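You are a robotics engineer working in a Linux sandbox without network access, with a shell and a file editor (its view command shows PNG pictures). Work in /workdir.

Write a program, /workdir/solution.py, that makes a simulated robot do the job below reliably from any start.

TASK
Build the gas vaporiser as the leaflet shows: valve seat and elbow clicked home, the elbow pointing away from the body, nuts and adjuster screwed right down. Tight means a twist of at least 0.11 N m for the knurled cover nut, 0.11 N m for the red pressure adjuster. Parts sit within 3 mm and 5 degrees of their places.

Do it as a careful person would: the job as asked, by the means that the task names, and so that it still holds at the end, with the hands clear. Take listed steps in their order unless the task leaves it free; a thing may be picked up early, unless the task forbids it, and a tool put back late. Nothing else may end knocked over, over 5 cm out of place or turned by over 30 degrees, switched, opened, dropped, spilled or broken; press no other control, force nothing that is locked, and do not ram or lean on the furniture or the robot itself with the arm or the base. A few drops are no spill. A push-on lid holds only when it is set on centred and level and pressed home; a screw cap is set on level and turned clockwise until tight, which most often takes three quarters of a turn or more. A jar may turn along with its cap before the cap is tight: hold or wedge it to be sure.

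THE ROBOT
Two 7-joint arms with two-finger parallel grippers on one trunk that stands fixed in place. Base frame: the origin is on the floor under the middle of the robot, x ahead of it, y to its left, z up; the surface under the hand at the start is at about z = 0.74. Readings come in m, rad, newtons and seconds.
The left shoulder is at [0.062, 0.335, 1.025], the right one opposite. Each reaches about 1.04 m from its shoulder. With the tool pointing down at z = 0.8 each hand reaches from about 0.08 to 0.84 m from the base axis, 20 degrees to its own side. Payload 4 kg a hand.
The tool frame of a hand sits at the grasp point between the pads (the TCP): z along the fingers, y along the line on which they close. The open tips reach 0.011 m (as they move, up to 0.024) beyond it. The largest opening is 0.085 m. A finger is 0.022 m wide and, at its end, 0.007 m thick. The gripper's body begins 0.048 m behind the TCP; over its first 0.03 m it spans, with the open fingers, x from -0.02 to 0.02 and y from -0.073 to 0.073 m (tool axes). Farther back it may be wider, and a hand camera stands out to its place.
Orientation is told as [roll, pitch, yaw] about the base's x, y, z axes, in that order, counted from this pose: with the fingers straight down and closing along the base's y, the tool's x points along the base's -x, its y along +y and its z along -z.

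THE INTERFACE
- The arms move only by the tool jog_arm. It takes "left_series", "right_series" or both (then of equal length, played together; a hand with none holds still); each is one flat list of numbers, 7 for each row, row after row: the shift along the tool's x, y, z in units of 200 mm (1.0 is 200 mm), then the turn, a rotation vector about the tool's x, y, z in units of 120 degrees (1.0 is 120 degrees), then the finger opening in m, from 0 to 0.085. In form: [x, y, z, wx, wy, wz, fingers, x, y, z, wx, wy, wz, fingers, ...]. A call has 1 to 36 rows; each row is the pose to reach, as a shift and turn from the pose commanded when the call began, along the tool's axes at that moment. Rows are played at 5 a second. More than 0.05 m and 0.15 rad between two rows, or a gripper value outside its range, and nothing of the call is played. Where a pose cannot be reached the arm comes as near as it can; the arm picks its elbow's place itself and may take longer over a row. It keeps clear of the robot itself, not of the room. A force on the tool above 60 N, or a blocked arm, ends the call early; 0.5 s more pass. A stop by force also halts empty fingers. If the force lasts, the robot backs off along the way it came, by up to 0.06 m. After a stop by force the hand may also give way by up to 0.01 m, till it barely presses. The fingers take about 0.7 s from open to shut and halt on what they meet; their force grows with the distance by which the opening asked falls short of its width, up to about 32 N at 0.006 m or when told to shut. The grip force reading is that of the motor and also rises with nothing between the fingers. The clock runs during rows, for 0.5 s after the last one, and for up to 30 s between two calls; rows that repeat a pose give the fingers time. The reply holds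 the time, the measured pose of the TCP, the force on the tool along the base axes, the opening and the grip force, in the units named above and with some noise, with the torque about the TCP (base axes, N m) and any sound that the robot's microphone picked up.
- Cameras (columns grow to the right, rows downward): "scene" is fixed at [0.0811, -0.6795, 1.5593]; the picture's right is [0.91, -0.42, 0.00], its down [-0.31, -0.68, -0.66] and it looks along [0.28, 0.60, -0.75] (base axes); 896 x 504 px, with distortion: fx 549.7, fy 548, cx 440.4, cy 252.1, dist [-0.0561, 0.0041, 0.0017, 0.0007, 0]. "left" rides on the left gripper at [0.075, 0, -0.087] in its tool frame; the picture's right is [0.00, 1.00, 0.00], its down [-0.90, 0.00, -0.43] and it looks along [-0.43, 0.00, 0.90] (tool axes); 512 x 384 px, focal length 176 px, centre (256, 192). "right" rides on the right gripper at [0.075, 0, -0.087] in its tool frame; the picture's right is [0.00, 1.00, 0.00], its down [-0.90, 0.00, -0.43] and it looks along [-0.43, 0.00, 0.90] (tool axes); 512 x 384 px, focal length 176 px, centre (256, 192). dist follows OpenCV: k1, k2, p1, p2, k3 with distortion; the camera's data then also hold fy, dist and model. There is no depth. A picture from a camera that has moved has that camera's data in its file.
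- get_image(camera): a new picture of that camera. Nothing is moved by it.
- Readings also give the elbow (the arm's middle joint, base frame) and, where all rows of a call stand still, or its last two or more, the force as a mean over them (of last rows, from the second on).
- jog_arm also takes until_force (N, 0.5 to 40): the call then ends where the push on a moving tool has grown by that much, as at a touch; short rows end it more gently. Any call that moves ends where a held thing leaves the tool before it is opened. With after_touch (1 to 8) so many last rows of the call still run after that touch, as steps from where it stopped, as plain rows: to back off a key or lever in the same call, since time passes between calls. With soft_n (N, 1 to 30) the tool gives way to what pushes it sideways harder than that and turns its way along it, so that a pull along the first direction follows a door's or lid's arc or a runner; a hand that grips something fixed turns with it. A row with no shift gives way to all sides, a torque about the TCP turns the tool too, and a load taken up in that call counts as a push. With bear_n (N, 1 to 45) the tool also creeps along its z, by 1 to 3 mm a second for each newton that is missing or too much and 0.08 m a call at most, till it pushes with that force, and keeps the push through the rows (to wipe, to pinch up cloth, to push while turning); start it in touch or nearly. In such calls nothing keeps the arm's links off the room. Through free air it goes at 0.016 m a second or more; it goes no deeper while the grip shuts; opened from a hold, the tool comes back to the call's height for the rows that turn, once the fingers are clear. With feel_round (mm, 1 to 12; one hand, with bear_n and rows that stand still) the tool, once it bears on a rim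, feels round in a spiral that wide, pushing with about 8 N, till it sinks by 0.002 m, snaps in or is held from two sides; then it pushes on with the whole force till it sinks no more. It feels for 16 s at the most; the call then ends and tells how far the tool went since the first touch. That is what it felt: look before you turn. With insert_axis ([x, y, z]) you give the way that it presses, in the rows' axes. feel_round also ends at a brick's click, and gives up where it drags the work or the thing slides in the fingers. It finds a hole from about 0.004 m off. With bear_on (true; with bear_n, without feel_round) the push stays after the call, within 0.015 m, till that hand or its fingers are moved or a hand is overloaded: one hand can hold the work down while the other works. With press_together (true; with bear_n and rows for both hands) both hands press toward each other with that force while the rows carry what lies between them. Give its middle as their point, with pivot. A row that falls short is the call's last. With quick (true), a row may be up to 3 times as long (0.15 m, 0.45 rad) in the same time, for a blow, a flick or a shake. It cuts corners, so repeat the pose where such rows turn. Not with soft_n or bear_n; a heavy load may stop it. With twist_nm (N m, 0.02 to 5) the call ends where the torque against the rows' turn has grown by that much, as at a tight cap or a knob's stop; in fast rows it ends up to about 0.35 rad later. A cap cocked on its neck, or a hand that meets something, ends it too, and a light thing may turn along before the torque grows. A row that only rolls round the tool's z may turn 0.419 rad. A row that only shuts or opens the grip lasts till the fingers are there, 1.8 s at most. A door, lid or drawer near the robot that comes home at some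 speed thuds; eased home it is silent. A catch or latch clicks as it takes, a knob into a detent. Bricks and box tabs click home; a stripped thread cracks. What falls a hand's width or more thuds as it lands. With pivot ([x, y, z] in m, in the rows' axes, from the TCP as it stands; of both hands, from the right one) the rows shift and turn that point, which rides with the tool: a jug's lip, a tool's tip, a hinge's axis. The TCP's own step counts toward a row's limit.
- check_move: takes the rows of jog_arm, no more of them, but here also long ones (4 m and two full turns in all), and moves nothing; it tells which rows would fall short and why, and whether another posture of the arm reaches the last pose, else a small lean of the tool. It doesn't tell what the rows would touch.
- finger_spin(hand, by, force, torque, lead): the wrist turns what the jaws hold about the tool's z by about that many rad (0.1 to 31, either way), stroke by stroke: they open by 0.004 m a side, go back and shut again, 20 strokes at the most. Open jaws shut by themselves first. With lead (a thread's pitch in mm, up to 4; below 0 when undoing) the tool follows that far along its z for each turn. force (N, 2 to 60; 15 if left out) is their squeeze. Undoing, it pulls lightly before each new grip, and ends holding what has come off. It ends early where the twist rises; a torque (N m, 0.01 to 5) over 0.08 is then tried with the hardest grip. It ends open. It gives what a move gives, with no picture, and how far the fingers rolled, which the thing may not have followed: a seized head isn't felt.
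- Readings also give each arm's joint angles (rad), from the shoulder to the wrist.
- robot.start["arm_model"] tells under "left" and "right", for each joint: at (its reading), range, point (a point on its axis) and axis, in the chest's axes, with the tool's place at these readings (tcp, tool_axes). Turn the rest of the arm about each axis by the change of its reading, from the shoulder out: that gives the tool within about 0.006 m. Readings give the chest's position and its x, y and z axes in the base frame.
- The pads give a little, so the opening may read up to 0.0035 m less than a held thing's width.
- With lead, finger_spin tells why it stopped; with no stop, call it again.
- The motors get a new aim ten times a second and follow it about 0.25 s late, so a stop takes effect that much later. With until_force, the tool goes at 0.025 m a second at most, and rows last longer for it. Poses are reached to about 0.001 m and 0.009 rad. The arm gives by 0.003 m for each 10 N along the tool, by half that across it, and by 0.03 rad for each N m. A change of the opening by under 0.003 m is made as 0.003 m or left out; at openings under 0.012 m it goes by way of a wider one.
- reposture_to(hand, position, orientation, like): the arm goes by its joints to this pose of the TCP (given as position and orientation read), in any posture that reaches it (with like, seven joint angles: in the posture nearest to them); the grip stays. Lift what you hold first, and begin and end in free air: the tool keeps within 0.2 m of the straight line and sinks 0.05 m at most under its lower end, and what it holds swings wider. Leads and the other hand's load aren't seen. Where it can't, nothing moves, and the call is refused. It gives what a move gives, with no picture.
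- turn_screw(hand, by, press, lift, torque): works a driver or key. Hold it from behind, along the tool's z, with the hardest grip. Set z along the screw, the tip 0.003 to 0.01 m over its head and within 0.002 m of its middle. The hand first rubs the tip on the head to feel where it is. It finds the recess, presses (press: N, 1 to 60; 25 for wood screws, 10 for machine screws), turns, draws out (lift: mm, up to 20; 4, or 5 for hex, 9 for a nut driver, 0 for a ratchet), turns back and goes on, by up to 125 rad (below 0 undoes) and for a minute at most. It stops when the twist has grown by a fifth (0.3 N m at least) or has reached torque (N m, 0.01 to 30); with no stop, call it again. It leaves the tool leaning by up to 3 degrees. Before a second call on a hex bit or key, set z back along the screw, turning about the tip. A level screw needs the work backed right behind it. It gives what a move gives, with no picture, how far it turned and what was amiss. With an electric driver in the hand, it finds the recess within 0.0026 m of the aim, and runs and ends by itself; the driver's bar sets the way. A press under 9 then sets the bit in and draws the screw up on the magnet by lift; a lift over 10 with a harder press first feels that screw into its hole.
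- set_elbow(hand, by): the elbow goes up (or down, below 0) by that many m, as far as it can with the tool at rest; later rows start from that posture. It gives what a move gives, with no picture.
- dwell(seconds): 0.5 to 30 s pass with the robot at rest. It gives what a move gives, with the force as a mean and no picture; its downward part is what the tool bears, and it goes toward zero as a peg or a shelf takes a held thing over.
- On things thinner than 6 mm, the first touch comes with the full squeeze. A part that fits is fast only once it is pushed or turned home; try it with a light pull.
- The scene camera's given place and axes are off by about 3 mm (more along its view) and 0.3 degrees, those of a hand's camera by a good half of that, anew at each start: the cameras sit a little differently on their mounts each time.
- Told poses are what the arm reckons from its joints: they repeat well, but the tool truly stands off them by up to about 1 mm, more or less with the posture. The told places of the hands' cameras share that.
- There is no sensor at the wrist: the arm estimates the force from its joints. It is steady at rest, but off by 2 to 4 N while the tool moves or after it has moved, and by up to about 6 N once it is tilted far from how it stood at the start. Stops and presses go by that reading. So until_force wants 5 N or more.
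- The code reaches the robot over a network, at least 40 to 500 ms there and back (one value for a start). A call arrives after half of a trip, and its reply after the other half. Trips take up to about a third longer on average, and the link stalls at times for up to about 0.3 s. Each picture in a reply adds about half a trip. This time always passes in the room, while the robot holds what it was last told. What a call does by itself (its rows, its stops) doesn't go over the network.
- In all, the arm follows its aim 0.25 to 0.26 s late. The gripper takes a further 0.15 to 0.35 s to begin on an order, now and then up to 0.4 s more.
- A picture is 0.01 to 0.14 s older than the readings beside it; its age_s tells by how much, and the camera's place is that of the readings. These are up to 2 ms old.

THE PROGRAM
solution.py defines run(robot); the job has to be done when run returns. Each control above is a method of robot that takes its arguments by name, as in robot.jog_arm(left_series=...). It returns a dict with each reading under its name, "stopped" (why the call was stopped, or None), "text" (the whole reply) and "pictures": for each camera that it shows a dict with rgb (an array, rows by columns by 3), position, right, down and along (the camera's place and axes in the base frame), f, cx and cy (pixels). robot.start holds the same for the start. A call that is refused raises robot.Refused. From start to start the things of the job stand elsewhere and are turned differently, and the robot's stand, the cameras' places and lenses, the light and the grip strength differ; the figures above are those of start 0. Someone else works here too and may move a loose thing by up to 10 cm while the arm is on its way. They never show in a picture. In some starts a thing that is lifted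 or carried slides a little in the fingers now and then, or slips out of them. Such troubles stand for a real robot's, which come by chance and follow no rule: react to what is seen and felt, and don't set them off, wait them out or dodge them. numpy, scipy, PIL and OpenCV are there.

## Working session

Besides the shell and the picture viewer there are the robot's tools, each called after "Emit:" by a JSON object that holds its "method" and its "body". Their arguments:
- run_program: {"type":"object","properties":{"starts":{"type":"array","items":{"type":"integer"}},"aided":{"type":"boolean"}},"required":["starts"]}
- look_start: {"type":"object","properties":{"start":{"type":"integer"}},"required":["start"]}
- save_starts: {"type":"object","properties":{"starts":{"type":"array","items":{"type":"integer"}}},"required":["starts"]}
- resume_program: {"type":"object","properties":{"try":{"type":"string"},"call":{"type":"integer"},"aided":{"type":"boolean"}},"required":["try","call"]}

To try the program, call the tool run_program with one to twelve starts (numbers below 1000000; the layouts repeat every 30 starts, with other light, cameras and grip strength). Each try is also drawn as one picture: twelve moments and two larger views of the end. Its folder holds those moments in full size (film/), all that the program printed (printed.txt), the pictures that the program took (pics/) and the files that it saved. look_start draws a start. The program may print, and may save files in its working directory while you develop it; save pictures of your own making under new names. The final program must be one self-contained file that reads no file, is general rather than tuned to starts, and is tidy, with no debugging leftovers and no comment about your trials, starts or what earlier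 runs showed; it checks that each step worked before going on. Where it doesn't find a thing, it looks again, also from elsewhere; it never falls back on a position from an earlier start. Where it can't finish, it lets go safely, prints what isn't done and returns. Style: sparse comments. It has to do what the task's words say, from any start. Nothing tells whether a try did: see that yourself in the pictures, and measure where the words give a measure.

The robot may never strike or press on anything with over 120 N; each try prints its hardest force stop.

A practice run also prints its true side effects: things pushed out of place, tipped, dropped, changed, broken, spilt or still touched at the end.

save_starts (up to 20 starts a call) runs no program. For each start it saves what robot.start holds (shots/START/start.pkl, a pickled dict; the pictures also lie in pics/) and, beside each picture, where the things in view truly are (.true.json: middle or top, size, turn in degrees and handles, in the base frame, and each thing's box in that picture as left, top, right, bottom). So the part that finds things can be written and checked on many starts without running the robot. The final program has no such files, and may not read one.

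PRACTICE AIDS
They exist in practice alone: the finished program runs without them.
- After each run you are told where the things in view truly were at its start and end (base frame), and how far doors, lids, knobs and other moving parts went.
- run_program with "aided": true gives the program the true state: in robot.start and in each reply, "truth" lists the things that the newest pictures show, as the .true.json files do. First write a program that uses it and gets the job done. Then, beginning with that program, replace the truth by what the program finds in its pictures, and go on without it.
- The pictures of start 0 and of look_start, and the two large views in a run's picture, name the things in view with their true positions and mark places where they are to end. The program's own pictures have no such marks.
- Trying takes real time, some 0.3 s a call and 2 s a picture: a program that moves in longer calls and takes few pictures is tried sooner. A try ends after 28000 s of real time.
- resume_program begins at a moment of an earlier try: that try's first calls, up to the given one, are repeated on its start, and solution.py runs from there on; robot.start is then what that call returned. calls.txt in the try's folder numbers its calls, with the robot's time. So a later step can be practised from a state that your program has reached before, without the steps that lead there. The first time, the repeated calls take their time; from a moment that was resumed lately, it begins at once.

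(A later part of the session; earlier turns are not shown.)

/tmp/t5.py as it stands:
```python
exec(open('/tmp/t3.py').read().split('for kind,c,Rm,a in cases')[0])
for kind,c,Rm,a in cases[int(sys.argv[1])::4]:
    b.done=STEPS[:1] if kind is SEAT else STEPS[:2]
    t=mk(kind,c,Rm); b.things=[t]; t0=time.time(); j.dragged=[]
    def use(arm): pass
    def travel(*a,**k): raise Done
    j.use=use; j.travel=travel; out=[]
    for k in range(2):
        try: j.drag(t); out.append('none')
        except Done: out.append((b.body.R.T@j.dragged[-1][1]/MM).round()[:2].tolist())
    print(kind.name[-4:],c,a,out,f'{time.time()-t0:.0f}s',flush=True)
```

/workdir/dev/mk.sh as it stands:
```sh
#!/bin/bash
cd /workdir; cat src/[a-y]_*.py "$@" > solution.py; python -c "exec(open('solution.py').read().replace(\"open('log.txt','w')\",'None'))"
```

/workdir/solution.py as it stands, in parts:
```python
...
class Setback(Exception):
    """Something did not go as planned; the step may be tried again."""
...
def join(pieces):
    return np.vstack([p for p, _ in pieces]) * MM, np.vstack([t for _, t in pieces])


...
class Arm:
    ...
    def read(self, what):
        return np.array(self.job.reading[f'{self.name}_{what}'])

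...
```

```bash
cd /workdir && diff -u /tmp/src_bak7/f_job.py src/f_job.py | head -400
```

```text
--- /tmp/src_bak7/f_job.py	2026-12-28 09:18:17.619515365 +0000
+++ src/f_job.py	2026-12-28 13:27:40.424495827 +0000
@@ -2,8 +2,12 @@
 
 # ---------------------------------------------------------------- getting about, looking, taking
 
+def tip_corners(pose, width, thickness=0.0):
+    return pose @ [(x, side * (width / 2 + thickness), tip_reach(width)) for x in (-0.011, 0.011) for side in (1, -1)]
+
+
 def lowest_tip(pose, width):
-    return min((pose @ (x, y, tip_reach(width)))[2] for x in (-0.011, 0.011) for y in (-width / 2, width / 2))
+    return tip_corners(pose, width)[:, 2].min()
 
 
 def pinch(thing):
@@ -19,6 +23,23 @@
     return centre, kind.width, pose.yaw + (rad([0, 180]) if kind.period == 360 else kind.turns)
 
 
+def any_grips(thing):
+    """All grips on a part however it lies: their cost, the tool's pose, its opening and its width when shut."""
+    kind = thing.kind
+    leans = rad([(28, 0), (-28, 0), (0, 16), (0, -16), *product((0, 14, -14), (0, 8, -8))])
+    for (centre, axis, length), yaw, (lean, cant) in product(thing.handles, rad(np.arange(0, 360, 15)), leans):
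+        R = down(yaw, lean) @ rot(cant * EX)
+        along = abs(axis @ R[:, 1])
+        width, shut = along * length + np.sqrt(1 - along ** 2) * kind.width, length if along > 0.7 else kind.width
+        cost = 3 * min(along, 1.1 - along) + 20 * along * (kind is ROCKER)
+        cost += 4 * norm(np.cross(axis, R[:, 2])) if kind.rim else abs(lean) + 4 * abs(cant)
+        holds = [*product((0, 4, -4, 8, -8), (4, 1)), *product((0, 4, -4), [-2] * bool(abs(axis @ R[:, 0]) < 0.4))]
+        for (shift, depth), spare in product(np.array(holds) * MM, (0.008, 0.005, 0.0035)):
+            grasp = Pose(centre, R) @ Pose((shift, 0, depth - tip_reach(width)))
+            grasp = grasp.shifted(max(0, TABLE + 0.002 - lowest_tip(grasp, width)) * EZ)
+            yield cost + (shift / 0.008) ** 2 + 3 - 300 * spare - 150 * depth, grasp, width + spare, shut
+
+
 class Hands:
     """Both arms over the bench."""
 
@@ -27,7 +48,8 @@
         self.arms = [Arm(self, 'left'), Arm(self, 'right')]
         self.bench = Bench()
         self.active, self.last_seen, self.clicks = None, np.array([0.5, 0.0, TABLE]), 0
-        self.tried, self.pulled, self.misses = [], False, 0
+        self.tried, self.dragged, self.awkward = [], [], []  # grips, drags and places that have not served
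+        self.made_room, self.misses = 0, 0
 
     def use(self, arm):
         if self.active not in (None, arm):
@@ -209,10 +231,13 @@
                             for shape in (thing.kind.shape, posed(thing.kind.shape, thing.kind.flip)))
         return upright < flipped + 0.11
 
-    def close_on(self, arm, grasp, opening, slack=0.002):
-        """Comes down to a pose and shuts the fingers; returns their width."""
+    def close_on(self, arm, grasp, opening, slack=0.002, grope=False):
+        """Comes down to a pose, if told to by feeling round for the gap, and shuts the fingers; returns their width."""
         self.travel(arm, grasp, min(0.085, opening), descend=False)
         if arm.feel(grasp, 8):
+            if grope and arm.tool.p[2] > grasp.p[2] + 0.003:
+                arm.bear(8, feel_round=3)
+                arm.move(arm.aim.shifted(max(0, grasp.p[2] - arm.aim.p[2]) * EZ))
             if arm.tool.p[2] > grasp.p[2] + slack:
                 raise Blocked('a finger came down on something')
             arm.ease()
@@ -290,64 +315,129 @@
             cost += 100 * max(0, norm((bench.body.p + way)[:2] - (0.49, 0)) - 0.1) + sum(gap < 0.01 for gap in gaps[1:])
             options.append((cost - 300 * min(gaps[0], 0.035), arm, grasp, width, way))
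         cost, arm, grasp, width, way = min(options, key=lambda option: option[0])
-        if cost < np.inf:
-            self.use(arm)
-            if abs(self.close_on(arm, grasp, width + 0.012) - width) < 0.004:
-                arm.feel(arm.aim.shifted(way), 20, 0.003)
-                bench.body = bench.body.shifted(at_height(arm.tool.p - grasp.p, 0))
-            arm.release(0.012)
-            arm.rise(0.05)
-            self.find_body(arm)
-
-    def any_grips(self, thing):
-        """All grips on a part however it lies: (cost, gap round the fingers, arm, grasp, opening)."""
-        kind = thing.kind
-        leans = rad([(0, 0), (14, 0), (-14, 0), (28, 0), (-28, 0), *product((0, 14, -14), (8, -8))])
-        for arm, (centre, axis, length), yaw, (lean, cant), shift, (spare, depth) in product(
-                self.arms, thing.handles, rad(np.arange(0, 360, 15)), leans, (0, 0.006, -0.006),
-                ((0.008, 0.004), (0.005, 0.004), (0.004, -0.0035))):
-            R = down(yaw, lean) @ rot(cant * EX)
-            along = abs(axis @ R[:, 1])
-            width = along * length + np.sqrt(1 - along ** 2) * kind.width
-            grasp = Pose(centre, R) @ Pose((shift, 0, depth - tip_reach(width)))
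-            grasp = grasp.shifted(max(0, TABLE + 0.002 - lowest_tip(grasp, width)) * EZ)
-            if (depth > 0 or abs(axis @ R[:, 0]) < 0.4) and arm.reaches(grasp) and arm.reaches(grasp.shifted(0.06 * EZ)):
-                gap = self.bench.clearance(*arm.spheres([grasp], width + spare), thing)
-                cost = 400 * (max(0, 0.005 - gap) + max(0, 0.002 - gap)) + 60 * abs(shift) - 230 * spare - 120 * depth
-                cost += 3 * min(along, 1.1 - along) + 20 * along * (kind is ROCKER) + (arm.winding(grasp) / rad(150)) ** 4
-                cost += 4 * norm(np.cross(axis, R[:, 2])) if kind.rim else abs(lean) + 4 * abs(cant)
-                cost += 2 * sum(norm(old.p - grasp.p) < 0.01 and abs(old.R[:, 1] @ R[:, 1]) > 0.9 for old in self.tried)
-                yield cost, gap, arm, grasp, width + spare
+        if cost == np.inf:
+            return False
+        self.use(arm)
+        if abs(self.close_on(arm, grasp, width + 0.012) - width) < 0.004:
+            arm.feel(arm.aim.shifted(way), 20, 0.003)
+            bench.body = bench.body.shifted(at_height(arm.tool.p - grasp.p, 0))
+        arm.release(0.012)
+        arm.rise(0.05)
+        self.find_body(arm)
+        return True
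+
+    def room_round(self, thing, poses, *openings):
+        """The least gap between the hand, its fingers taken at their true shape, and all but the given part."""
+        local = np.vstack([hand_spheres(opening, fine=True) for opening in openings])
+        return self.bench.clearance(np.array([pose @ local[:, :3] for pose in poses]), local[:, 3], thing)
+
+    def arm_for(self, pose):
+        arms = [arm for arm in self.arms if arm.reaches(pose) and arm.reaches(pose.shifted(0.06 * EZ))]
+        return min(arms, key=lambda arm: abs(arm.winding(pose)), default=None)
+
+    def drag(self, thing):
+        """Presses on a cramped part, or on one end of it, with the shut fingers and draws it to where there is room."""
+        half = thing.kind.width / 2
+        walls = [c for c in self.bench.body_cylinders() if TABLE + c[3] > thing.middle[2] - half + 0.004]
+        points = [thing.middle + x * thing.pose.R[:, 0] for x in ((-0.018, 0.018) if thing.kind is ROCKER else (0,))]
+
+        def room(p):
+            return distance(at_height(p, TABLE), walls).min()
+
+        def gain(p, way):  # a rolling part goes half as far as the fingers
+            in_vain = sum(norm(at - thing.p) < 0.004 and unit(way) @ unit(old) > 0.9 for at, old in self.dragged)
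+            free = room(p + way / 4) > min(room(p) - 0.0005, half)
+            return free * (room(p + way / 2) - max(map(room, points))) / (1 + in_vain)
+
+        ways = [length * flat(angle) for length in (0.011, 0.016, 0.023) for angle in rad(np.arange(0, 360, 20))]
+        gains = [(gain(p, way), p, way) for p, way in product(points, ways) if walls]
+        options = [(norm((x, y)) / 4 - gained, way, Pose(p + half * EZ, down(yaw)) @ Pose((x, y, -tip_reach(0))))
+                   for gained, p, way in gains if gained > 0.001
+                   for x, y, yaw in product((0, 0.007, -0.007), (0, 0.003, -0.003), rad(np.arange(0, 360, 20)))]
+        for _, way, start in sorted(options, key=lambda option: option[0]):
+            arm = self.arm_for(start)
+            if arm and self.room_round(thing, [start.shifted(k * way) for k in (0, 0.4, 0.8)], 0) > 0.0005:
+                self.use(arm)
+                self.dragged.append((thing.p, way))
+                self.travel(arm, start, 0, descend=False)
+                arm.grip(0)
+                if arm.feel(start.shifted(-0.006 * EZ), 6, 0.003):
+                    arm.play([arm.aim] * 4 + arm.steps(arm.aim, arm.aim.shifted(way), 0.0015), bear_n=6)
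+                arm.rise(0.05)
+                return True
+        return False
+
+    def lift_filter(self, thing):
+        """Takes the filter out again if it leaves the fingers no room beside a part."""
+        bench, step = self.bench, STEPS[0]
+        standing = Thing(FILTER, 'upright', bench.body @ step.place(0), Pose(step.rest * EZ), 1.0, thing.view)
+        if bench.stage != 'empty' or step not in bench.done or norm(standing.p - thing.p) > 0.04:
+            return False
+        for side in (0, np.pi):
+            grasp = standing.pose @ Pose((step.shift, 0, 0.017 + tip_reach(FILTER.width)), down(side))
+            arm = self.arm_for(grasp)
+            if arm:
+                self.use(arm)
+                bench.done.remove(step)
+                self.take(arm, standing, grasp)
+                self.put_aside(arm)
+                return True
+        return False
+
+    def best_grip(self, thing):
+        """The surest grip that has room: its cost, the gap round the fingers, the arm, its pose and its opening."""
+        def tightness(gap):
+            return 250 * max(0, 0.004 - gap) + 2500 * max(0, 0.0012 - gap)
+
+        best, body = (np.inf,), np.array(self.bench.body_cylinders())
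+        for cost, grasp, opening, shut in sorted(any_grips(thing), key=lambda grip: grip[0]):
+            if cost >= best[0]:
+                break
+            hopeful = cost + tightness(distance(tip_corners(grasp, opening, 0.007), body).min()) < best[0]
+            arm = hopeful and self.arm_for(grasp)
+            if arm:
+                gap = self.room_round(thing, [grasp], opening, shut)
+                tries = sum(norm(old.p - grasp.p) < 0.01 and abs(old.R[:, 1] @ grasp.R[:, 1]) > 0.9 for old in self.tried)
+                cost += tightness(gap) + (arm.winding(grasp) / rad(150)) ** 4 + 2 * tries
+                best = (cost, gap, arm, grasp, opening) if cost < best[0] else best
+        if best[0] == np.inf:
+            raise Setback(f'the {thing.kind.name} is out of reach')
+        return best
 
     def retrieve(self, thing):
-        """Gets hold of a part in an awkward place by any grip that has room, and puts it aside."""
-        bench, kind, options = self.bench, thing.kind, list(self.any_grips(thing))
-        if not options:
-            raise Setback(f'the {kind.name} is out of reach')
-        _, gap, arm, grasp, opening = min(options, key=lambda option: option[0])
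+        """Gets hold of a part in an awkward place, after making room if need be, and puts it aside."""
+        bench, kind = self.bench, thing.kind
+        _, gap, arm, grasp, opening = self.best_grip(thing)
         near = distance(thing.middle, bench.body_cylinders()).min()
         beside = near < 0.035 and thing.middle[2] < TABLE + 0.03 and norm(thing.p - bench.body.p) > 0.058
-        cramped = gap < 0.001 or any(norm(old.p - grasp.p) < 0.015 for old in self.tried)
-        self.pulled = beside and cramped and not self.pulled
-        if self.pulled:
-            self.pull_body(thing.p)
-            raise Setback(f'the {kind.name} lay too close to the body')
+        on_body = near < 0.02 and not kind.rim
+        hopeless = gap < -0.0005
+        cramped = gap < 0.0003 or any(norm(old.p - grasp.p) < 0.015 for old in self.tried)
+        if cramped and self.made_room < (3 if hopeless else 1) and (beside or on_body):
+            moves = [self.drag, self.lift_filter] if hopeless else [self.drag]
+            if self.made_room:
+                moves.reverse()
+            if self.pull_body(thing.p) if beside else any(move(thing) for move in moves):
+                self.made_room += 1
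+                raise Setback(f'there was no room round the {kind.name}')
+        self.made_room = 0
         self.tried.append(grasp)
         self.use(arm)
-        if self.close_on(arm, grasp, opening, 0.007) < 0.008:
-            bench.missed.append(thing.middle)
+        inside = bench.stage == 'empty' and norm(thing.p - bench.body.p) < 0.046
+        if self.close_on(arm, grasp, opening, 0.004 if inside else 0.007, inside and gap > -0.0015) < 0.008:
+            bench.empty_grips.append(thing.middle)
             raise Setback(f'the fingers missed the {kind.name}')
-        start, on_body = arm.aim, not kind.rim and near < 0.012
+        start = arm.aim
         caught = arm.feel(start.shifted(0.012 * EZ), 14, 0.003)
         if caught or (on_body and (arm.read('contact_force')[2] < -7 or not self.fit_body(arm.look(), 0.35))):
             arm.feel(start, 6, 0.003)
             raise Setback(f'the {kind.name} is caught')
         bench.forget(thing)
-        arm.hold = Hold(thing, start, arm.width)
+        arm.hold, self.tried = Hold(thing, start, arm.width), []
         self.put_aside(arm)
 
-    def relocate(self, arm, thing, suits):
-        """Moves a part to a free spot, turned as needed, where it suits."""
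+    def relocate(self, arm, thing, trouble):
+        """Moves a part to a free spot, turned as needed, where it gives little trouble, or else the least."""
         kind, (centre, width, yaws) = thing.kind, pinch(thing)
         tips = kind.tips if kind.rim else 0.003
         across = np.cross(flat(arm.bearing(centre)), EZ)
@@ -358,13 +448,17 @@
             askew = abs(lean * grasp.R[:, 1] @ np.cross(across, EZ))
             options.append((self.cost(arm, grasp, width + 0.016, thing) + 8 * abs(lean) + 20 * askew, grasp))
         cost, grasp = min(options, key=lambda option: option[0])
-        for p in self.free_spots(thing) if cost < np.inf else ():
-            for turn in rad([0, 45, -45, 90, -90, 135, -135, 180]):
-                carry = Pose(p - thing.p) @ pivoted(thing.p, rz(turn))
-                if self.cost(arm, carry @ grasp, width + 0.016, thing) < 3 and suits(thing.carried(carry)):
-                    self.use(arm)
-                    return self.set_down(arm, carry @ self.take(arm, thing, grasp).taken)
-        return self.retrieve(thing)
+        least, best = np.inf, None
+        for p, turn in product(self.free_spots(thing) if cost < np.inf else (), rad([0, 45, -45, 90, -90, 135, -135, 180])):
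+            carry = Pose(p - thing.p) @ pivoted(thing.p, rz(turn))
+            if self.cost(arm, carry @ grasp, width + 0.016, thing) < 4:
+                least, best = min((least, best), (trouble(thing.carried(carry)), carry), key=lambda pair: pair[0])
+            if least < 2:
+                break
+        if best is None:
+            return self.retrieve(thing)
+        self.use(arm)
+        return self.set_down(arm, best @ self.take(arm, thing, grasp).taken)
 
     def tilts(self, arm, thing):
         """Ways to take a fallen part with a leaning hand and turn it over: (cost, grasp, end)."""
@@ -404,13 +498,18 @@
 
     def turn_up(self, arm, thing):
         """Stands a lying part up, or lays an upside-down one on its side; if need be, moves it first."""
+        def trouble(there):
+            if any(norm(there.pose.p - old.p) + 0.05 * norm(there.pose.R - old.R) < 0.03 for old in self.awkward):
+                return np.inf
+            return min((way[0] for either in self.arms for way in self.tilts(either, there)), default=np.inf)
+
         self.use(arm)
         for _, grasp, end in self.tilts(arm, thing)[:6]:
             if arm.can_follow([grasp.shifted(0.06 * EZ), grasp, end.shifted(0.05 * EZ), end]):
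                 self.take(arm, thing, grasp)
                 return self.set_down(arm, end)
-        return self.relocate(arm, thing, lambda there: norm(there.p - thing.p) + norm(there.pose.R - thing.pose.R) > 0.05
-                             and any(way[0] < 2 for way in self.tilts(arm, there)))
+        self.awkward.append(thing.pose)
+        return self.relocate(arm, thing, trouble)
 
 
 # ---------------------------------------------------------------- the build
@@ -420,7 +519,8 @@
         super().__init__(robot)
         self.hold = None  # how the present step's part was taken
         self.seat = None  # the tool's pose on the body once the present step's part is in
-        self.lost = None  # where the present step's part was dropped, till it is found
+        self.lost = None  # where a part was dropped, till it is found
+        self.sought = None  # the step of a part that is being got out of an awkward place
         self.shaken, self.redone, self.turns = False, set(), 0.0
 
     @property
@@ -451,7 +551,8 @@
         bench, kind, thing = self.bench, step.kind, None
         for _ in range(2):
             arm = self.nearest_arm(around)
-            pictures = [Patches(self.look_down(arm, around + 0.045 * flat(a) + 0.03 * flat(yaw_of(arm.aim.R) + np.pi),
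+            spot = bench.body.p if bench.stage == 'empty' and norm(around - bench.body.p) < 0.05 else around
+            pictures = [Patches(self.look_down(arm, spot + 0.045 * flat(a) + 0.03 * flat(yaw_of(arm.aim.R) + np.pi),
                                                0.19 + kind.radius / 2, opening=0.085)) for a in rad([0, 120, 240])]
             bench.body = self.fit_body(pictures[0].view) or bench.find_body(pictures, 0.6) or bench.body
             thing = bench.find_stray(pictures, kind, around, bench.body @ step.place(step.rest)) or thing
@@ -459,14 +560,14 @@
                 break
             around = thing.p
         if thing:
-            self.lost = around if self.lost is None else self.lost
+            self.lost, self.sought = around if self.lost is None else self.lost, step
             bench.things = [other for other in bench.things
                             if other.kind is not kind or norm(other.p - thing.p) > kind.radius + 0.005] + [thing]
             try:
                 self.retrieve(thing)
             finally:
                 bench.forget(thing)
-        self.lost = None
+        self.lost = self.sought = None
         return thing
 
     def account_for(self, step):
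@@ -480,7 +581,7 @@
             if not any(thing.kind is kind and thing.score > (0.7 if kind.rim else 0.45)
                        and all(norm(thing.p - p) > 0.005 for p in known) for thing in bench.things):
                 self.recover_stray(step, self.lost)
-            self.lost = None
+        self.lost = self.sought = None
         if self.shaken and bench.done and bench.done[-1].kind in (ROCKER, SPRING, NYLON):
             last = bench.done[-1]
             self.find_body(self.active)
@@ -501,7 +602,8 @@
                     continue
                 if kind in bench.dropped and norm(self.last_seen - bench.body.p) < 0.12:
                     self.pull_body(self.last_seen)
-                raise Setback(f'the {kind.name} was not found')
+                bench.empty_grips.clear()
+                raise Missing(f'the {kind.name} was not found')
             if known.posture == 'upright':
                 planned, grasp, _ = self.plan(step, known, self.arms)
                 arm = planned or self.nearest_arm(known.p)
@@ -534,7 +636,7 @@
                 hold.pose.p[1] = self.in_hand(arm, arm.look())[1]
                 return arm
             elif planned or not self.plan(step, thing, self.arms)[0]:
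-                self.relocate(arm, thing, lambda there: self.plan(step, there, self.arms)[0])
+                self.relocate(arm, thing, lambda there: 0 if self.plan(step, there, self.arms)[0] else np.inf)
         raise Setback(f'the {kind.name} could not be taken')
 
     def line_up(self, arm, step):
@@ -665,7 +767,7 @@
 
     def put_in(self, step):
         """Brings a part to its place. A threaded one stays between the jaws; any other is let go and checked."""
-        self.account_for(step)
+        self.account_for(self.sought or step)
         arm = self.fetch(step)
         self.clicks, self.turns, self.hold = 0, 0.0, arm.hold
         try:
@@ -773,8 +875,8 @@
                 raise
 
     def attempt(self, action):
-        error = None
-        for _ in range(10):
+        error, patience = None, 22
+        while patience > 0:
             try:
                 if error and self.active:
                     self.recover(error)
@@ -782,6 +884,7 @@
             except Setback as setback:
                 print(f'Trying again: {setback}')
                 error = setback
+                patience -= 4 if isinstance(error, Missing) else 1
         raise error
 
     def prepare(self):
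```

```bash
cd /workdir && diff -u /tmp/src_bak7/e_bench.py src/e_bench.py; for f in a_core b_view c_parts d_arm; do diff -u /tmp/src_bak7/$f.py src/$f.py; done
```

```text
--- /tmp/src_bak7/e_bench.py	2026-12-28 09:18:17.619436193 +0000
+++ src/e_bench.py	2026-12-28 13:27:40.424824499 +0000
@@ -29,7 +29,8 @@
         """The rods by which the part can be held however it lies: their middle, axis and length."""
         kind, pose = self.kind, self.pose
         if kind is ROCKER:
-            return [(pose @ (x, 0, 0.005), pose.R[:, 0], 0.022) for x in (-0.016, 0.022)]
+            by_pin = [0, 0.008] if abs(pose.R[2, 1]) > 0.7 else []
+            return [(pose @ (x, 0, 0.005), pose.R[:, 0], 0.022) for x in [-0.016, 0.022] + by_pin]
         foot = kind.tips if kind.rim else 0.0
         return [(pose @ (0, 0, (foot + kind.height) / 2), pose.R[:, 2], kind.height - foot)]
 
@@ -127,10 +128,10 @@
 
 def distance(points, cylinders):
     """From each point to each cylinder (x, y, radius, height) that stands on the table; below 0 inside."""
-    c = np.array(cylinders)
-    aside = norm(points[..., None, :2] - c[:, :2], axis=-1) - c[:, 2]
-    above = points[..., None, 2] - TABLE - c[:, 3]
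-    return np.hypot(np.maximum(aside, 0), np.maximum(above, 0)) + np.minimum(np.maximum(aside, above), 0)
+    x, y, radius, height = np.transpose(cylinders)
+    aside = np.sqrt((points[..., :1] - x) ** 2 + (points[..., 1:2] - y) ** 2) - radius
+    above = points[..., 2:] - TABLE - height
+    return np.where((aside > 0) & (above > 0), np.sqrt(aside ** 2 + above ** 2), np.maximum(aside, above))
 
 
 class Bench:
@@ -139,7 +140,7 @@
     def __init__(self):
         self.body, self.leaflet = None, None
         self.done, self.things, self.dropped, self.pictures = [], [], set(), []
-        self.missed = []  # where a part seemed to be, but a closer look or the fingers found none
+        self.missed, self.empty_grips = [], []  # where a part seemed to be, but a closer look or the fingers found none
 
     @property
     def stage(self):
@@ -264,7 +265,9 @@
         grid = np.stack(np.meshgrid(k + around[0], k + around[1], TABLE + np.arange(0.006, 0.08, 0.004)), -1)
         votes = np.zeros(grid.shape[:-1])
         for patches in pictures:
-            colour = ndimage.binary_fill_holes(patches.has(kind.colours.split()[0])) + 0.5 * patches.has(kind.colours)
+            main, some = patches.has(kind.colours.split()[0]), patches.has(kind.colours)
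+            main |= ndimage.binary_closing(main, np.ones((9, 9))) & some  # across a glint
+            colour = ndimage.binary_fill_holes(main) + 0.5 * some
             colour = cv2.GaussianBlur(np.float32(colour), (0, 0), 400 * (kind.radius if kind.rim else kind.width / 2))
             u, v = np.moveaxis(patches.view.project(grid), -1, 0)
             votes += np.sqrt(ndimage.map_coordinates(colour, [v, u], order=1))
@@ -276,7 +279,7 @@
         """Whether a part's middle can be at a point without being in the body, or being another part."""
         others = [thing for thing in self.things if thing.kind is not kind or thing.score > 0.6]
         gap = distance(p[None], self.body_cylinders() + [c for thing in others for c in thing.cylinders]).min()
-        missed = any(norm(p - other) < 0.005 for other in self.missed)
+        missed = sum(norm(p - other) < 0.005 for other in self.empty_grips) > 1
         return not missed and not self.behind_leaflet(p, p) and (bool(kind.rim) or gap > 0.003 * (kind is not ROCKER))
 
     def find_stray(self, pictures, kind, around, place):
@@ -314,7 +317,11 @@
                         for pitch, turn, roll in product((0, 0.3, -0.3), (0, np.pi), rad([0, 90, -90]))]
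         guesses += [Pose(self.on_top(around + (x, y, 0)), place.R) for x, y in product((-0.008, 0, 0.008), repeat=2)]
         fits, random = [fitted(pose) for pose in guesses + [place]], np.random.default_rng(0)
-        for _ in range(8):
+        level = [rz(yaw) @ rot(np.pi / 2 * EY) for yaw in rad(np.arange(0, 360, 5))] + [np.eye(3), kind.flip.R] * 3
+        for k in range(8):
+            if solid and k % 3 == 0:
+                centre = max(fits, key=lambda pair: pair[0])[1] @ middle
+                fits += [fitted(Pose(centre - R @ middle, R)) for R in level[k // 3::3]]
             fits = sorted(fits, key=lambda pair: -pair[0])[:5]
             for _, pose in fits * 3:
                 shift, turn = (0.6 * sigma * random.normal(size=6)).reshape(2, 3)
--- /tmp/src_bak7/a_core.py	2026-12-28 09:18:17.618715825 +0000
+++ src/a_core.py	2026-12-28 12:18:59.071416704 +0000
@@ -33,6 +33,10 @@
     """The arm does not get to a pose from the posture it is in."""
 
 
+class Missing(Setback):
+    """A search of the whole bench did not find the part."""
+
+
 class Dropped(Setback):
     """The part is neither in the fingers nor in its place."""
 
--- /tmp/src_bak7/c_parts.py	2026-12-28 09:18:17.619402284 +0000
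+++ src/c_parts.py	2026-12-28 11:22:48.415063709 +0000
@@ -40,7 +40,7 @@
 
 def body_bulk(stage):
     """The body as upright cylinders (x, y, radius, height)."""
-    bulk = [(x, y, 6, RIM) for x, y, _ in ring(0, 0, 0, 52, gap=8)[0]]
+    bulk = [(x, y, 6, RIM) for x, y, _ in ring(0, 0, 0, 52, gap=4)[0]]
     bulk += [(*s, r, h) for s in STUDS for r, h in ((9.5, RIM), (3, STUD_TOP))]
     bulk += [(x, y, 7.5, 32) for x in (-62, -72, -82) for y in (-14, 14)]
     bulk += [(*SPIGOT_AT, 7.5, SPIGOT_TOP), (*SPIGOT_AT, 14, LUG), (66, 0, 14, LUG), (0, 64, 9, 32), (0, 76, 5, 30)]
--- /tmp/src_bak7/d_arm.py	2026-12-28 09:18:17.619554973 +0000
+++ src/d_arm.py	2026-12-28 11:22:48.414424797 +0000
@@ -2,12 +2,20 @@
 
 # ---------------------------------------------------------------- one arm
 
-def hand_spheres(opening):
-    """The gripper, its camera and the wrist as spheres (x, y, z, radius) in the tool's frame."""
+FINGER = np.array([(x, y, -rise, 0) for rise in range(0, 45, 5)
+                   for x, y in [*product((-11, -5.5, 0, 5.5, 11), (0, 7)),
+                                *product((-7, 0, 7), [max(12, 0.85 * rise - 8)] * (rise > 0))]]) * MM
+
+
+def hand_spheres(opening, fine=False):
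+    """The gripper, its camera and the wrist as spheres (x, y, z, radius) in the tool's frame.
+
+    With fine, the fingers are points along their true edges."""
     tip, half, knuckle = tip_reach(opening), opening / 2, 0.043 + 0.14 * opening
-    finger = np.array([(-0.006, half + 0.004, tip - 0.005, 0.006), (0.006, half + 0.004, tip - 0.005, 0.006),
-                       (0, half + 0.007, tip - 0.02, 0.012), (0, half + 0.017, tip - 0.04, 0.014),
-                       (0, (half + 0.017 + knuckle) / 2, -0.04, 0.016), (0, knuckle, -0.062, 0.02)])
+    coarse = [(-0.006, 0.004, -0.005, 0.006), (0.006, 0.004, -0.005, 0.006), (0, 0.007, -0.02, 0.012),
+              (0, 0.017, -0.04, 0.014)]
+    finger = np.vstack([np.add(FINGER if fine else coarse, (0, half, tip, 0)),
+                        (0, (half + 0.017 + knuckle) / 2, -0.04, 0.016), (0, knuckle, -0.062, 0.02)])
     rest = [(0, 0, -0.085, 0.042), (0.07, 0, -0.1, 0.024), (0.04, 0, -0.11, 0.03)]
     rest += [(0, 0, z, 0.052) for z in np.arange(-0.14, -0.33, -0.045)]
     return np.vstack([finger, finger * (1, -1, 1, 1), rest])
@@ -187,9 +195,9 @@
         """A move through free air that has to arrive."""
         for _ in range(3):
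             stopped = self.move(*targets, **options)
-            if stopped:
+            if stopped and 'left the tool' not in stopped:
                 raise Blocked(f'the {self.name} arm was stopped: {stopped}')
-            if not self.resync():
+            if not stopped and not self.resync():
                 return
             targets = targets[-1:]
         if norm(self.tool.p - targets[-1].p) > 0.005 or norm(rotvec(self.tool.R.T @ targets[-1].R)) > 0.05:
```

```bash
cd /workdir && cat dev/x_rock.py; echo -----; cat dev/x_drop.py; echo -----; cat dev/x_cham.py; echo ----; (timeout 200 python /tmp/t5.py 0 2>&1 | tail -12); cat /tmp/newf.out | tail
```

```text
STEPS[:]=[STEPS[2]]
_insert=Job.insert; rng=np.random.default_rng(); N=[0]
def insert(j,arm,step):
    b=j.bench; T=[t for t in DEV['truth'] if 'rocker' in t['name']]
    log('NOTE held, true tilt',T and T[0].get('tilt',0))
    if N[0]<7:
        N[0]+=1
        for _ in range(200):
            p=np.array([rng.uniform(0.38,0.62),rng.uniform(-0.25,0.3),TABLE])
            goal=Pose(at_height(p,TABLE+0.12),down(yaw_of(arm.aim.R))@rot(rng.uniform(-0.6,0.6)*EX))
            if arm.reaches(goal) and j.cost(arm,goal)<3 and (b.free(p,0.02) or norm(p-b.body.p)<0.09): break
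        j.travel(arm,goal,descend=False); arm.hold,h=None,arm.hold; arm.grip(h.width+0.02); arm.grip(0); arm.hold=h
        log('NOTE forced drop at',mm(b.body.inv()@arm.tool.p))
        arm.hold=None; arm.go(Pose(arm.aim.p,down(yaw_of(arm.aim.R)))); arm.hold=h
        raise Dropped('forced',arm.tool.p)
    return _insert(j,arm,step)
Job.insert=insert
def attempt(j,action):
    error=None; n=0
    while n<6:
        try:
            if error and j.active: j.recover(error)
            return action()
        except Setback as s:
            log('Trying again:',s); error=s; n=0 if str(s)=='forced' else n+1
    raise error
Job.attempt=attempt
-----
# forced drops near the body: one for each kind in DROP
DROP=dict(kinds=None,near=(0.05,0.10))
_insert=Job.insert; rng=np.random.default_rng()
dropped=set()
def insert(j,arm,step):
    if step not in dropped and (step.kind is not NUT or step.at in STUDS[::2]):
        dropped.add(step); b=j.bench
        for _ in range(30):
            r=rng.uniform(*DROP['near'])+0.5*step.kind.radius*bool(step.kind.rim); p=b.body.p+r*flat(rng.uniform(0,6.3))
            goal=Pose(at_height(p,TABLE+0.103),arm.aim.R)
            if arm.reaches(goal) and p[0]>0.36: break
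        else: return _insert(j,arm,step)
        j.travel(arm,goal,descend=False); arm.hold,h=None,arm.hold; arm.grip(h.width+0.02); arm.grip(0); arm.hold=h
        u=tr(step.kind,p); log('NOTE forced drop at',mm(b.body.inv()@arm.tool.p))
        raise Dropped('forced',arm.tool.p)
    return _insert(j,arm,step)
Job.insert=insert
_attempt=Job.attempt
def attempt(j,action):
    try: _attempt(j,action)
    except Setback as e:
        log('NOTE FAILED',j.step.kind.name,e)
        raise
Job.attempt=attempt
-----
# forced drops into the open chamber
import time as _time
_T0=_time.time()
_insert=Job.insert; rng=np.random.default_rng(); N={}
COUNT={ROCKER:4} if rng.uniform()<0.45 else {FILTER:int(rng.uniform()<0.3),SEAT:4}
class Stop(Exception): pass
def insert(j,arm,step):
    b=j.bench
    if N.get(step,0)<COUNT.get(step.kind,0) and _time.time()-_T0<1200:
        N[step]=N.get(step,0)+1
        turn=min(step.turns,key=lambda turn:j.placing_cost(arm,step,turn,arm.hold.pose.inv()))
        yaw=yaw_of((b.body@step.place(0,turn)@arm.hold.pose.inv()).R)
        for _ in range(200):
            p=b.body.p+0.045*np.sqrt(rng.uniform(0.15,1))*flat(b.body.yaw+(rng.uniform(0,6.3) if step.kind is not SEAT else rng.uniform(-0.3,2.5)))
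            goal=Pose(at_height(p,TABLE+0.103),down(yaw+rng.uniform(-0.7,0.7)))
            goal=goal.shifted(at_height(goal.p-goal@arm.hold.pose.p,0))
            if arm.reaches(goal): break
        j.travel(arm,goal,descend=False); arm.hold,h=None,arm.hold; arm.grip(h.width+0.02); arm.grip(0); arm.hold=h
        log('NOTE forced drop at',mm(b.body.inv()@p),'real',int(_time.time()-_T0))
        raise Dropped('forced',arm.tool.p)
    return _insert(j,arm,step)
Job.insert=insert
def attempt(j,action):
    error=None; n=0
    while n<22:
        if len(j.bench.done)>=3 or _time.time()-_T0>2500:
            log('NOTE stop',len(j.bench.done),'real',int(_time.time()-_T0)); raise Setback('stop')
        try:
            if error and j.active: j.recover(error)
            return action()
        except Setback as s:
            log('Trying again:',s); error=s; n=0 if str(s)=='forced' else n+1
    raise error
Job.attempt=attempt
_rs=Job.recover_stray
def rs(j,*a):
    if _time.time()-_T0>2500: raise Setback('time')
    return _rs(j,*a)
Job.recover_stray=rs
_drag=Job.drag
def drag(j,thing):
    r=_drag(j,thing); log('NOTE drag',r,r and mm(j.bench.body.R.T@j.dragged[-1][1])); return r
Job.drag=drag
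_bg=Job.best_grip
def bg(j,thing):
    r=_bg(j,thing); log(f'NOTE grip cost {r[0]:.1f} gap {r[1]/MM:.1f} open {r[4]/MM:.1f} at',mm(j.bench.body.inv()@r[3].p),'z',np.round(j.bench.body.R.T@r[3].R[:,2],2),'y',np.round(j.bench.body.R.T@r[3].R[:,1],2)); return r
Job.best_grip=bg
_lf=Job.lift_filter
def lf(j,thing):
    r=_lf(j,thing); log('NOTE lift_filter',r); return r
Job.lift_filter=lf
----
cker (-18, 25.1, 21) 33 [[-20.0, -11.0], [20.0, 12.0]] 3s
cker (-13.5, -11.2, 22) 90 [[-7.0, 8.0], [11.0, 2.0]] 0s
seat (29.6, 7.3, 17) 0 [[-5.0, -15.0], [-5.0, -15.0]] 0s
seat (-11.8, 29.8, 17) 0 [[-7.0, -8.0], 'none'] 0s
seat (-15, -33, 17) 0 [[-5.0, 15.0], [23.0, 4.0]] 8s
```

```bash
cd /workdir && sed -i 's/        level = \[rz(yaw) @ rot(np.pi \/ 2 \* EY)/        resting = [rz(yaw) @ rot(np.pi \/ 2 * EY)/; s/for R in level\[k \/\/ 3::3\]/for R in resting[k \/\/ 3::3]/' src/e_bench.py && sed -n 283,335p src/e_bench.py && python - <<'E'
rock=open('dev/x_rock.py').read(); cham=open('dev/x_cham.py').read()
cham=cham.replace('_T0<1200','_T0<1000').replace('_T0>2500','_T0>1900')
rock=rock.replace("if N[0]<7:","if N[0]<7 and _time.time()-_T0<1300:").replace("    while n<6:\n","    while n<12:\n        if _time.time()-_T0>1900: raise Setback('stop')\n")
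ind=lambda s:''.join('    '+l+'\n' for l in s.splitlines())
open('dev/x_mix.py','w').write("import time as _time\n_T0=_time.time()\nif np.random.default_rng().uniform()<0.55:\n"+ind(rock)+"else:\n"+ind(cham))
E
bash dev/mk.sh dev/log.py dev/x_mix.py && python -m py_compile solution.py && echo ok; cat /tmp/ev.py
```

```text
        return not missed and not self.behind_leaflet(p, p) and (bool(kind.rim) or gap > 0.003 * (kind is not ROCKER))

    def find_stray(self, pictures, kind, around, place):
        """A part that may lie anyhow: on or against other things, or in its own place.

        Many attitudes are fitted at each likely point; then the best fits are jogged and fitted again."""
        views, solid = [patches.view for patches in pictures], isinstance(kind.shape, Solid)
        middle = EZ * (kind.rim[0] * MM if kind.rim else kind.height / 2)
        sigma = np.array([0.004 + 0.1 * kind.radius] * 3 + [0.3, 0.3, 0.4 * bool(kind.period)])

        def fitted(pose):
            pose, score = fit(views, kind.shape, pose, sigma, (12, 8, 6, 4, 2, 1.5) if kind.rim else (4, 3, 2, 1.5))
            inside = [pose @ (0.7 * kind.shape(pose.inv() @ view.camera.p)[0] + 0.3 * middle) for view in views]
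            shares = [[seen.share(seen.has(names), P) for names in (kind.colours.split()[0], kind.colours)]
                      for seen, P in zip(pictures, inside)]
            shares = [pair for pair in shares if None not in pair]
            main, any_colour = np.mean(shares, axis=0) if len(shares) > 1 else (0, 0)
            main = any_colour if kind is FILTER and abs(pose.R[2, 2]) > 0.99 else main
            centre = pose @ middle
            possible = centre[2] > TABLE + 0.002 and (norm(pose.p - place.p) < 0.006 or self.has_room(kind, centre))
            if kind is ROCKER:
                on_side = abs(pose.R[2, 1]) > 0.75
                score *= 0.9 if on_side else pose.R[2, 2] > 0.5 and sum(shows_pad(view, pose) for view in views) > 1
            possible &= not kind.rim or pose.R[2, 2] > 0.5
            return score * min(1, any_colour / 0.6) * min(1, main / 0.2) * possible, pose

        heights = np.linspace(1, -1, 40) if solid else np.linspace(1, 0.55, 16 if kind is DIAPHRAGM else 9)
        attitudes = [rot(np.arccos(z) * flat(2.4 * i)) @ rz(turn) for i, z in enumerate(heights)
                     for turn in rad(np.arange(0, kind.period or 1, 45))]
        middles = self.likely_middles(pictures, kind, around)
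        guesses = [Pose(p - R @ middle, R) for p in middles for R in attitudes]
        for p, view in zip(middles, views * 2) if kind is ROCKER else ():
            level, _ = search(view, kind.shape, Pose(p - middle), 0.018, rad(np.arange(0, 360, 6)))
            guesses += [level @ pivoted(middle, rot(pitch * EY) @ rz(turn) @ rot(roll * EX))
                        for pitch, turn, roll in product((0, 0.3, -0.3), (0, np.pi), rad([0, 90, -90]))]
        guesses += [Pose(self.on_top(around + (x, y, 0)), place.R) for x, y in product((-0.008, 0, 0.008), repeat=2)]
        fits, random = [fitted(pose) for pose in guesses + [place]], np.random.default_rng(0)
        resting = [rz(yaw) @ rot(np.pi / 2 * EY) for yaw in rad(np.arange(0, 360, 5))] + [np.eye(3), kind.flip.R] * 3
        for k in range(8):
            if solid and k % 3 == 0:
                centre = max(fits, key=lambda pair: pair[0])[1] @ middle
                fits += [fitted(Pose(centre - R @ middle, R)) for R in resting[k // 3::3]]
            fits = sorted(fits, key=lambda pair: -pair[0])[:5]
            for _, pose in fits * 3:
                shift, turn = (0.6 * sigma * random.normal(size=6)).reshape(2, 3)
                fits.append(fitted(pose @ pivoted(middle, rot(turn)).shifted(shift)))
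        score, pose = max(fits, key=lambda pair: pair[0])
        spot = Pose(at_height(pose @ middle, TABLE))
        found = score > (0.4 if kind is SPRING else 0.55)
        return Thing(kind, 'astray', spot, spot.inv() @ pose, score, views[0]) if found else None

    def on_top(self, p):
        """The point over a spot at which a thing would stand on the body, or else on the table."""
ok
import re,glob,numpy as np
for r in sorted(glob.glob('/workdir/runs/038*')):
    L=open(r+'/log.txt').read().split('\n'); out=[]; last=None
    for i,l in enumerate(L):
        if 'NOTE forced' in l: out.append('\n   DROP'); last=None
        m=re.search(r'NOTE stray (.*?) v(\d+) (None|s\S+ at\((.*?)\) tilt(\d+)) truth\((.*?)\) tilt(\d+)',l)
        if m:
            t=np.array(m.group(6).split(),float)
            if np.hypot(*t[:2])>60: continue
            nxt=[x for x in L[i+1:i+8] if re.search('stray|retrieve|inspect|Trying|set_down',x)]
            err=None if m.group(3)=='None' else np.linalg.norm(np.array(m.group(4).split(),float)-t)
            if last is None or np.linalg.norm(t-last)>3: out.append(f"[{m.group(1)[-4:]} {t.round().astype(int).tolist()} r{np.hypot(*t[:2]):.0f} t{m.group(7)} v{m.group(2)}]".replace(', ',',')); last=t
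            if err is None: out.append('none'); continue
            if err>5: out.append('x'); continue
            if nxt and 'retrieve' in nxt[0]:
                o=nxt[1] if len(nxt)>1 else ''
                out.append('OK' if 'set_down' in o else 'blk' if 'came down' in o else 'miss' if 'missed' in o else 'caught' if 'caught' in o else 'slip' if 'slipped' in o else o[:30])
    print(r[-3:],' '.join(out)[:1100])
```

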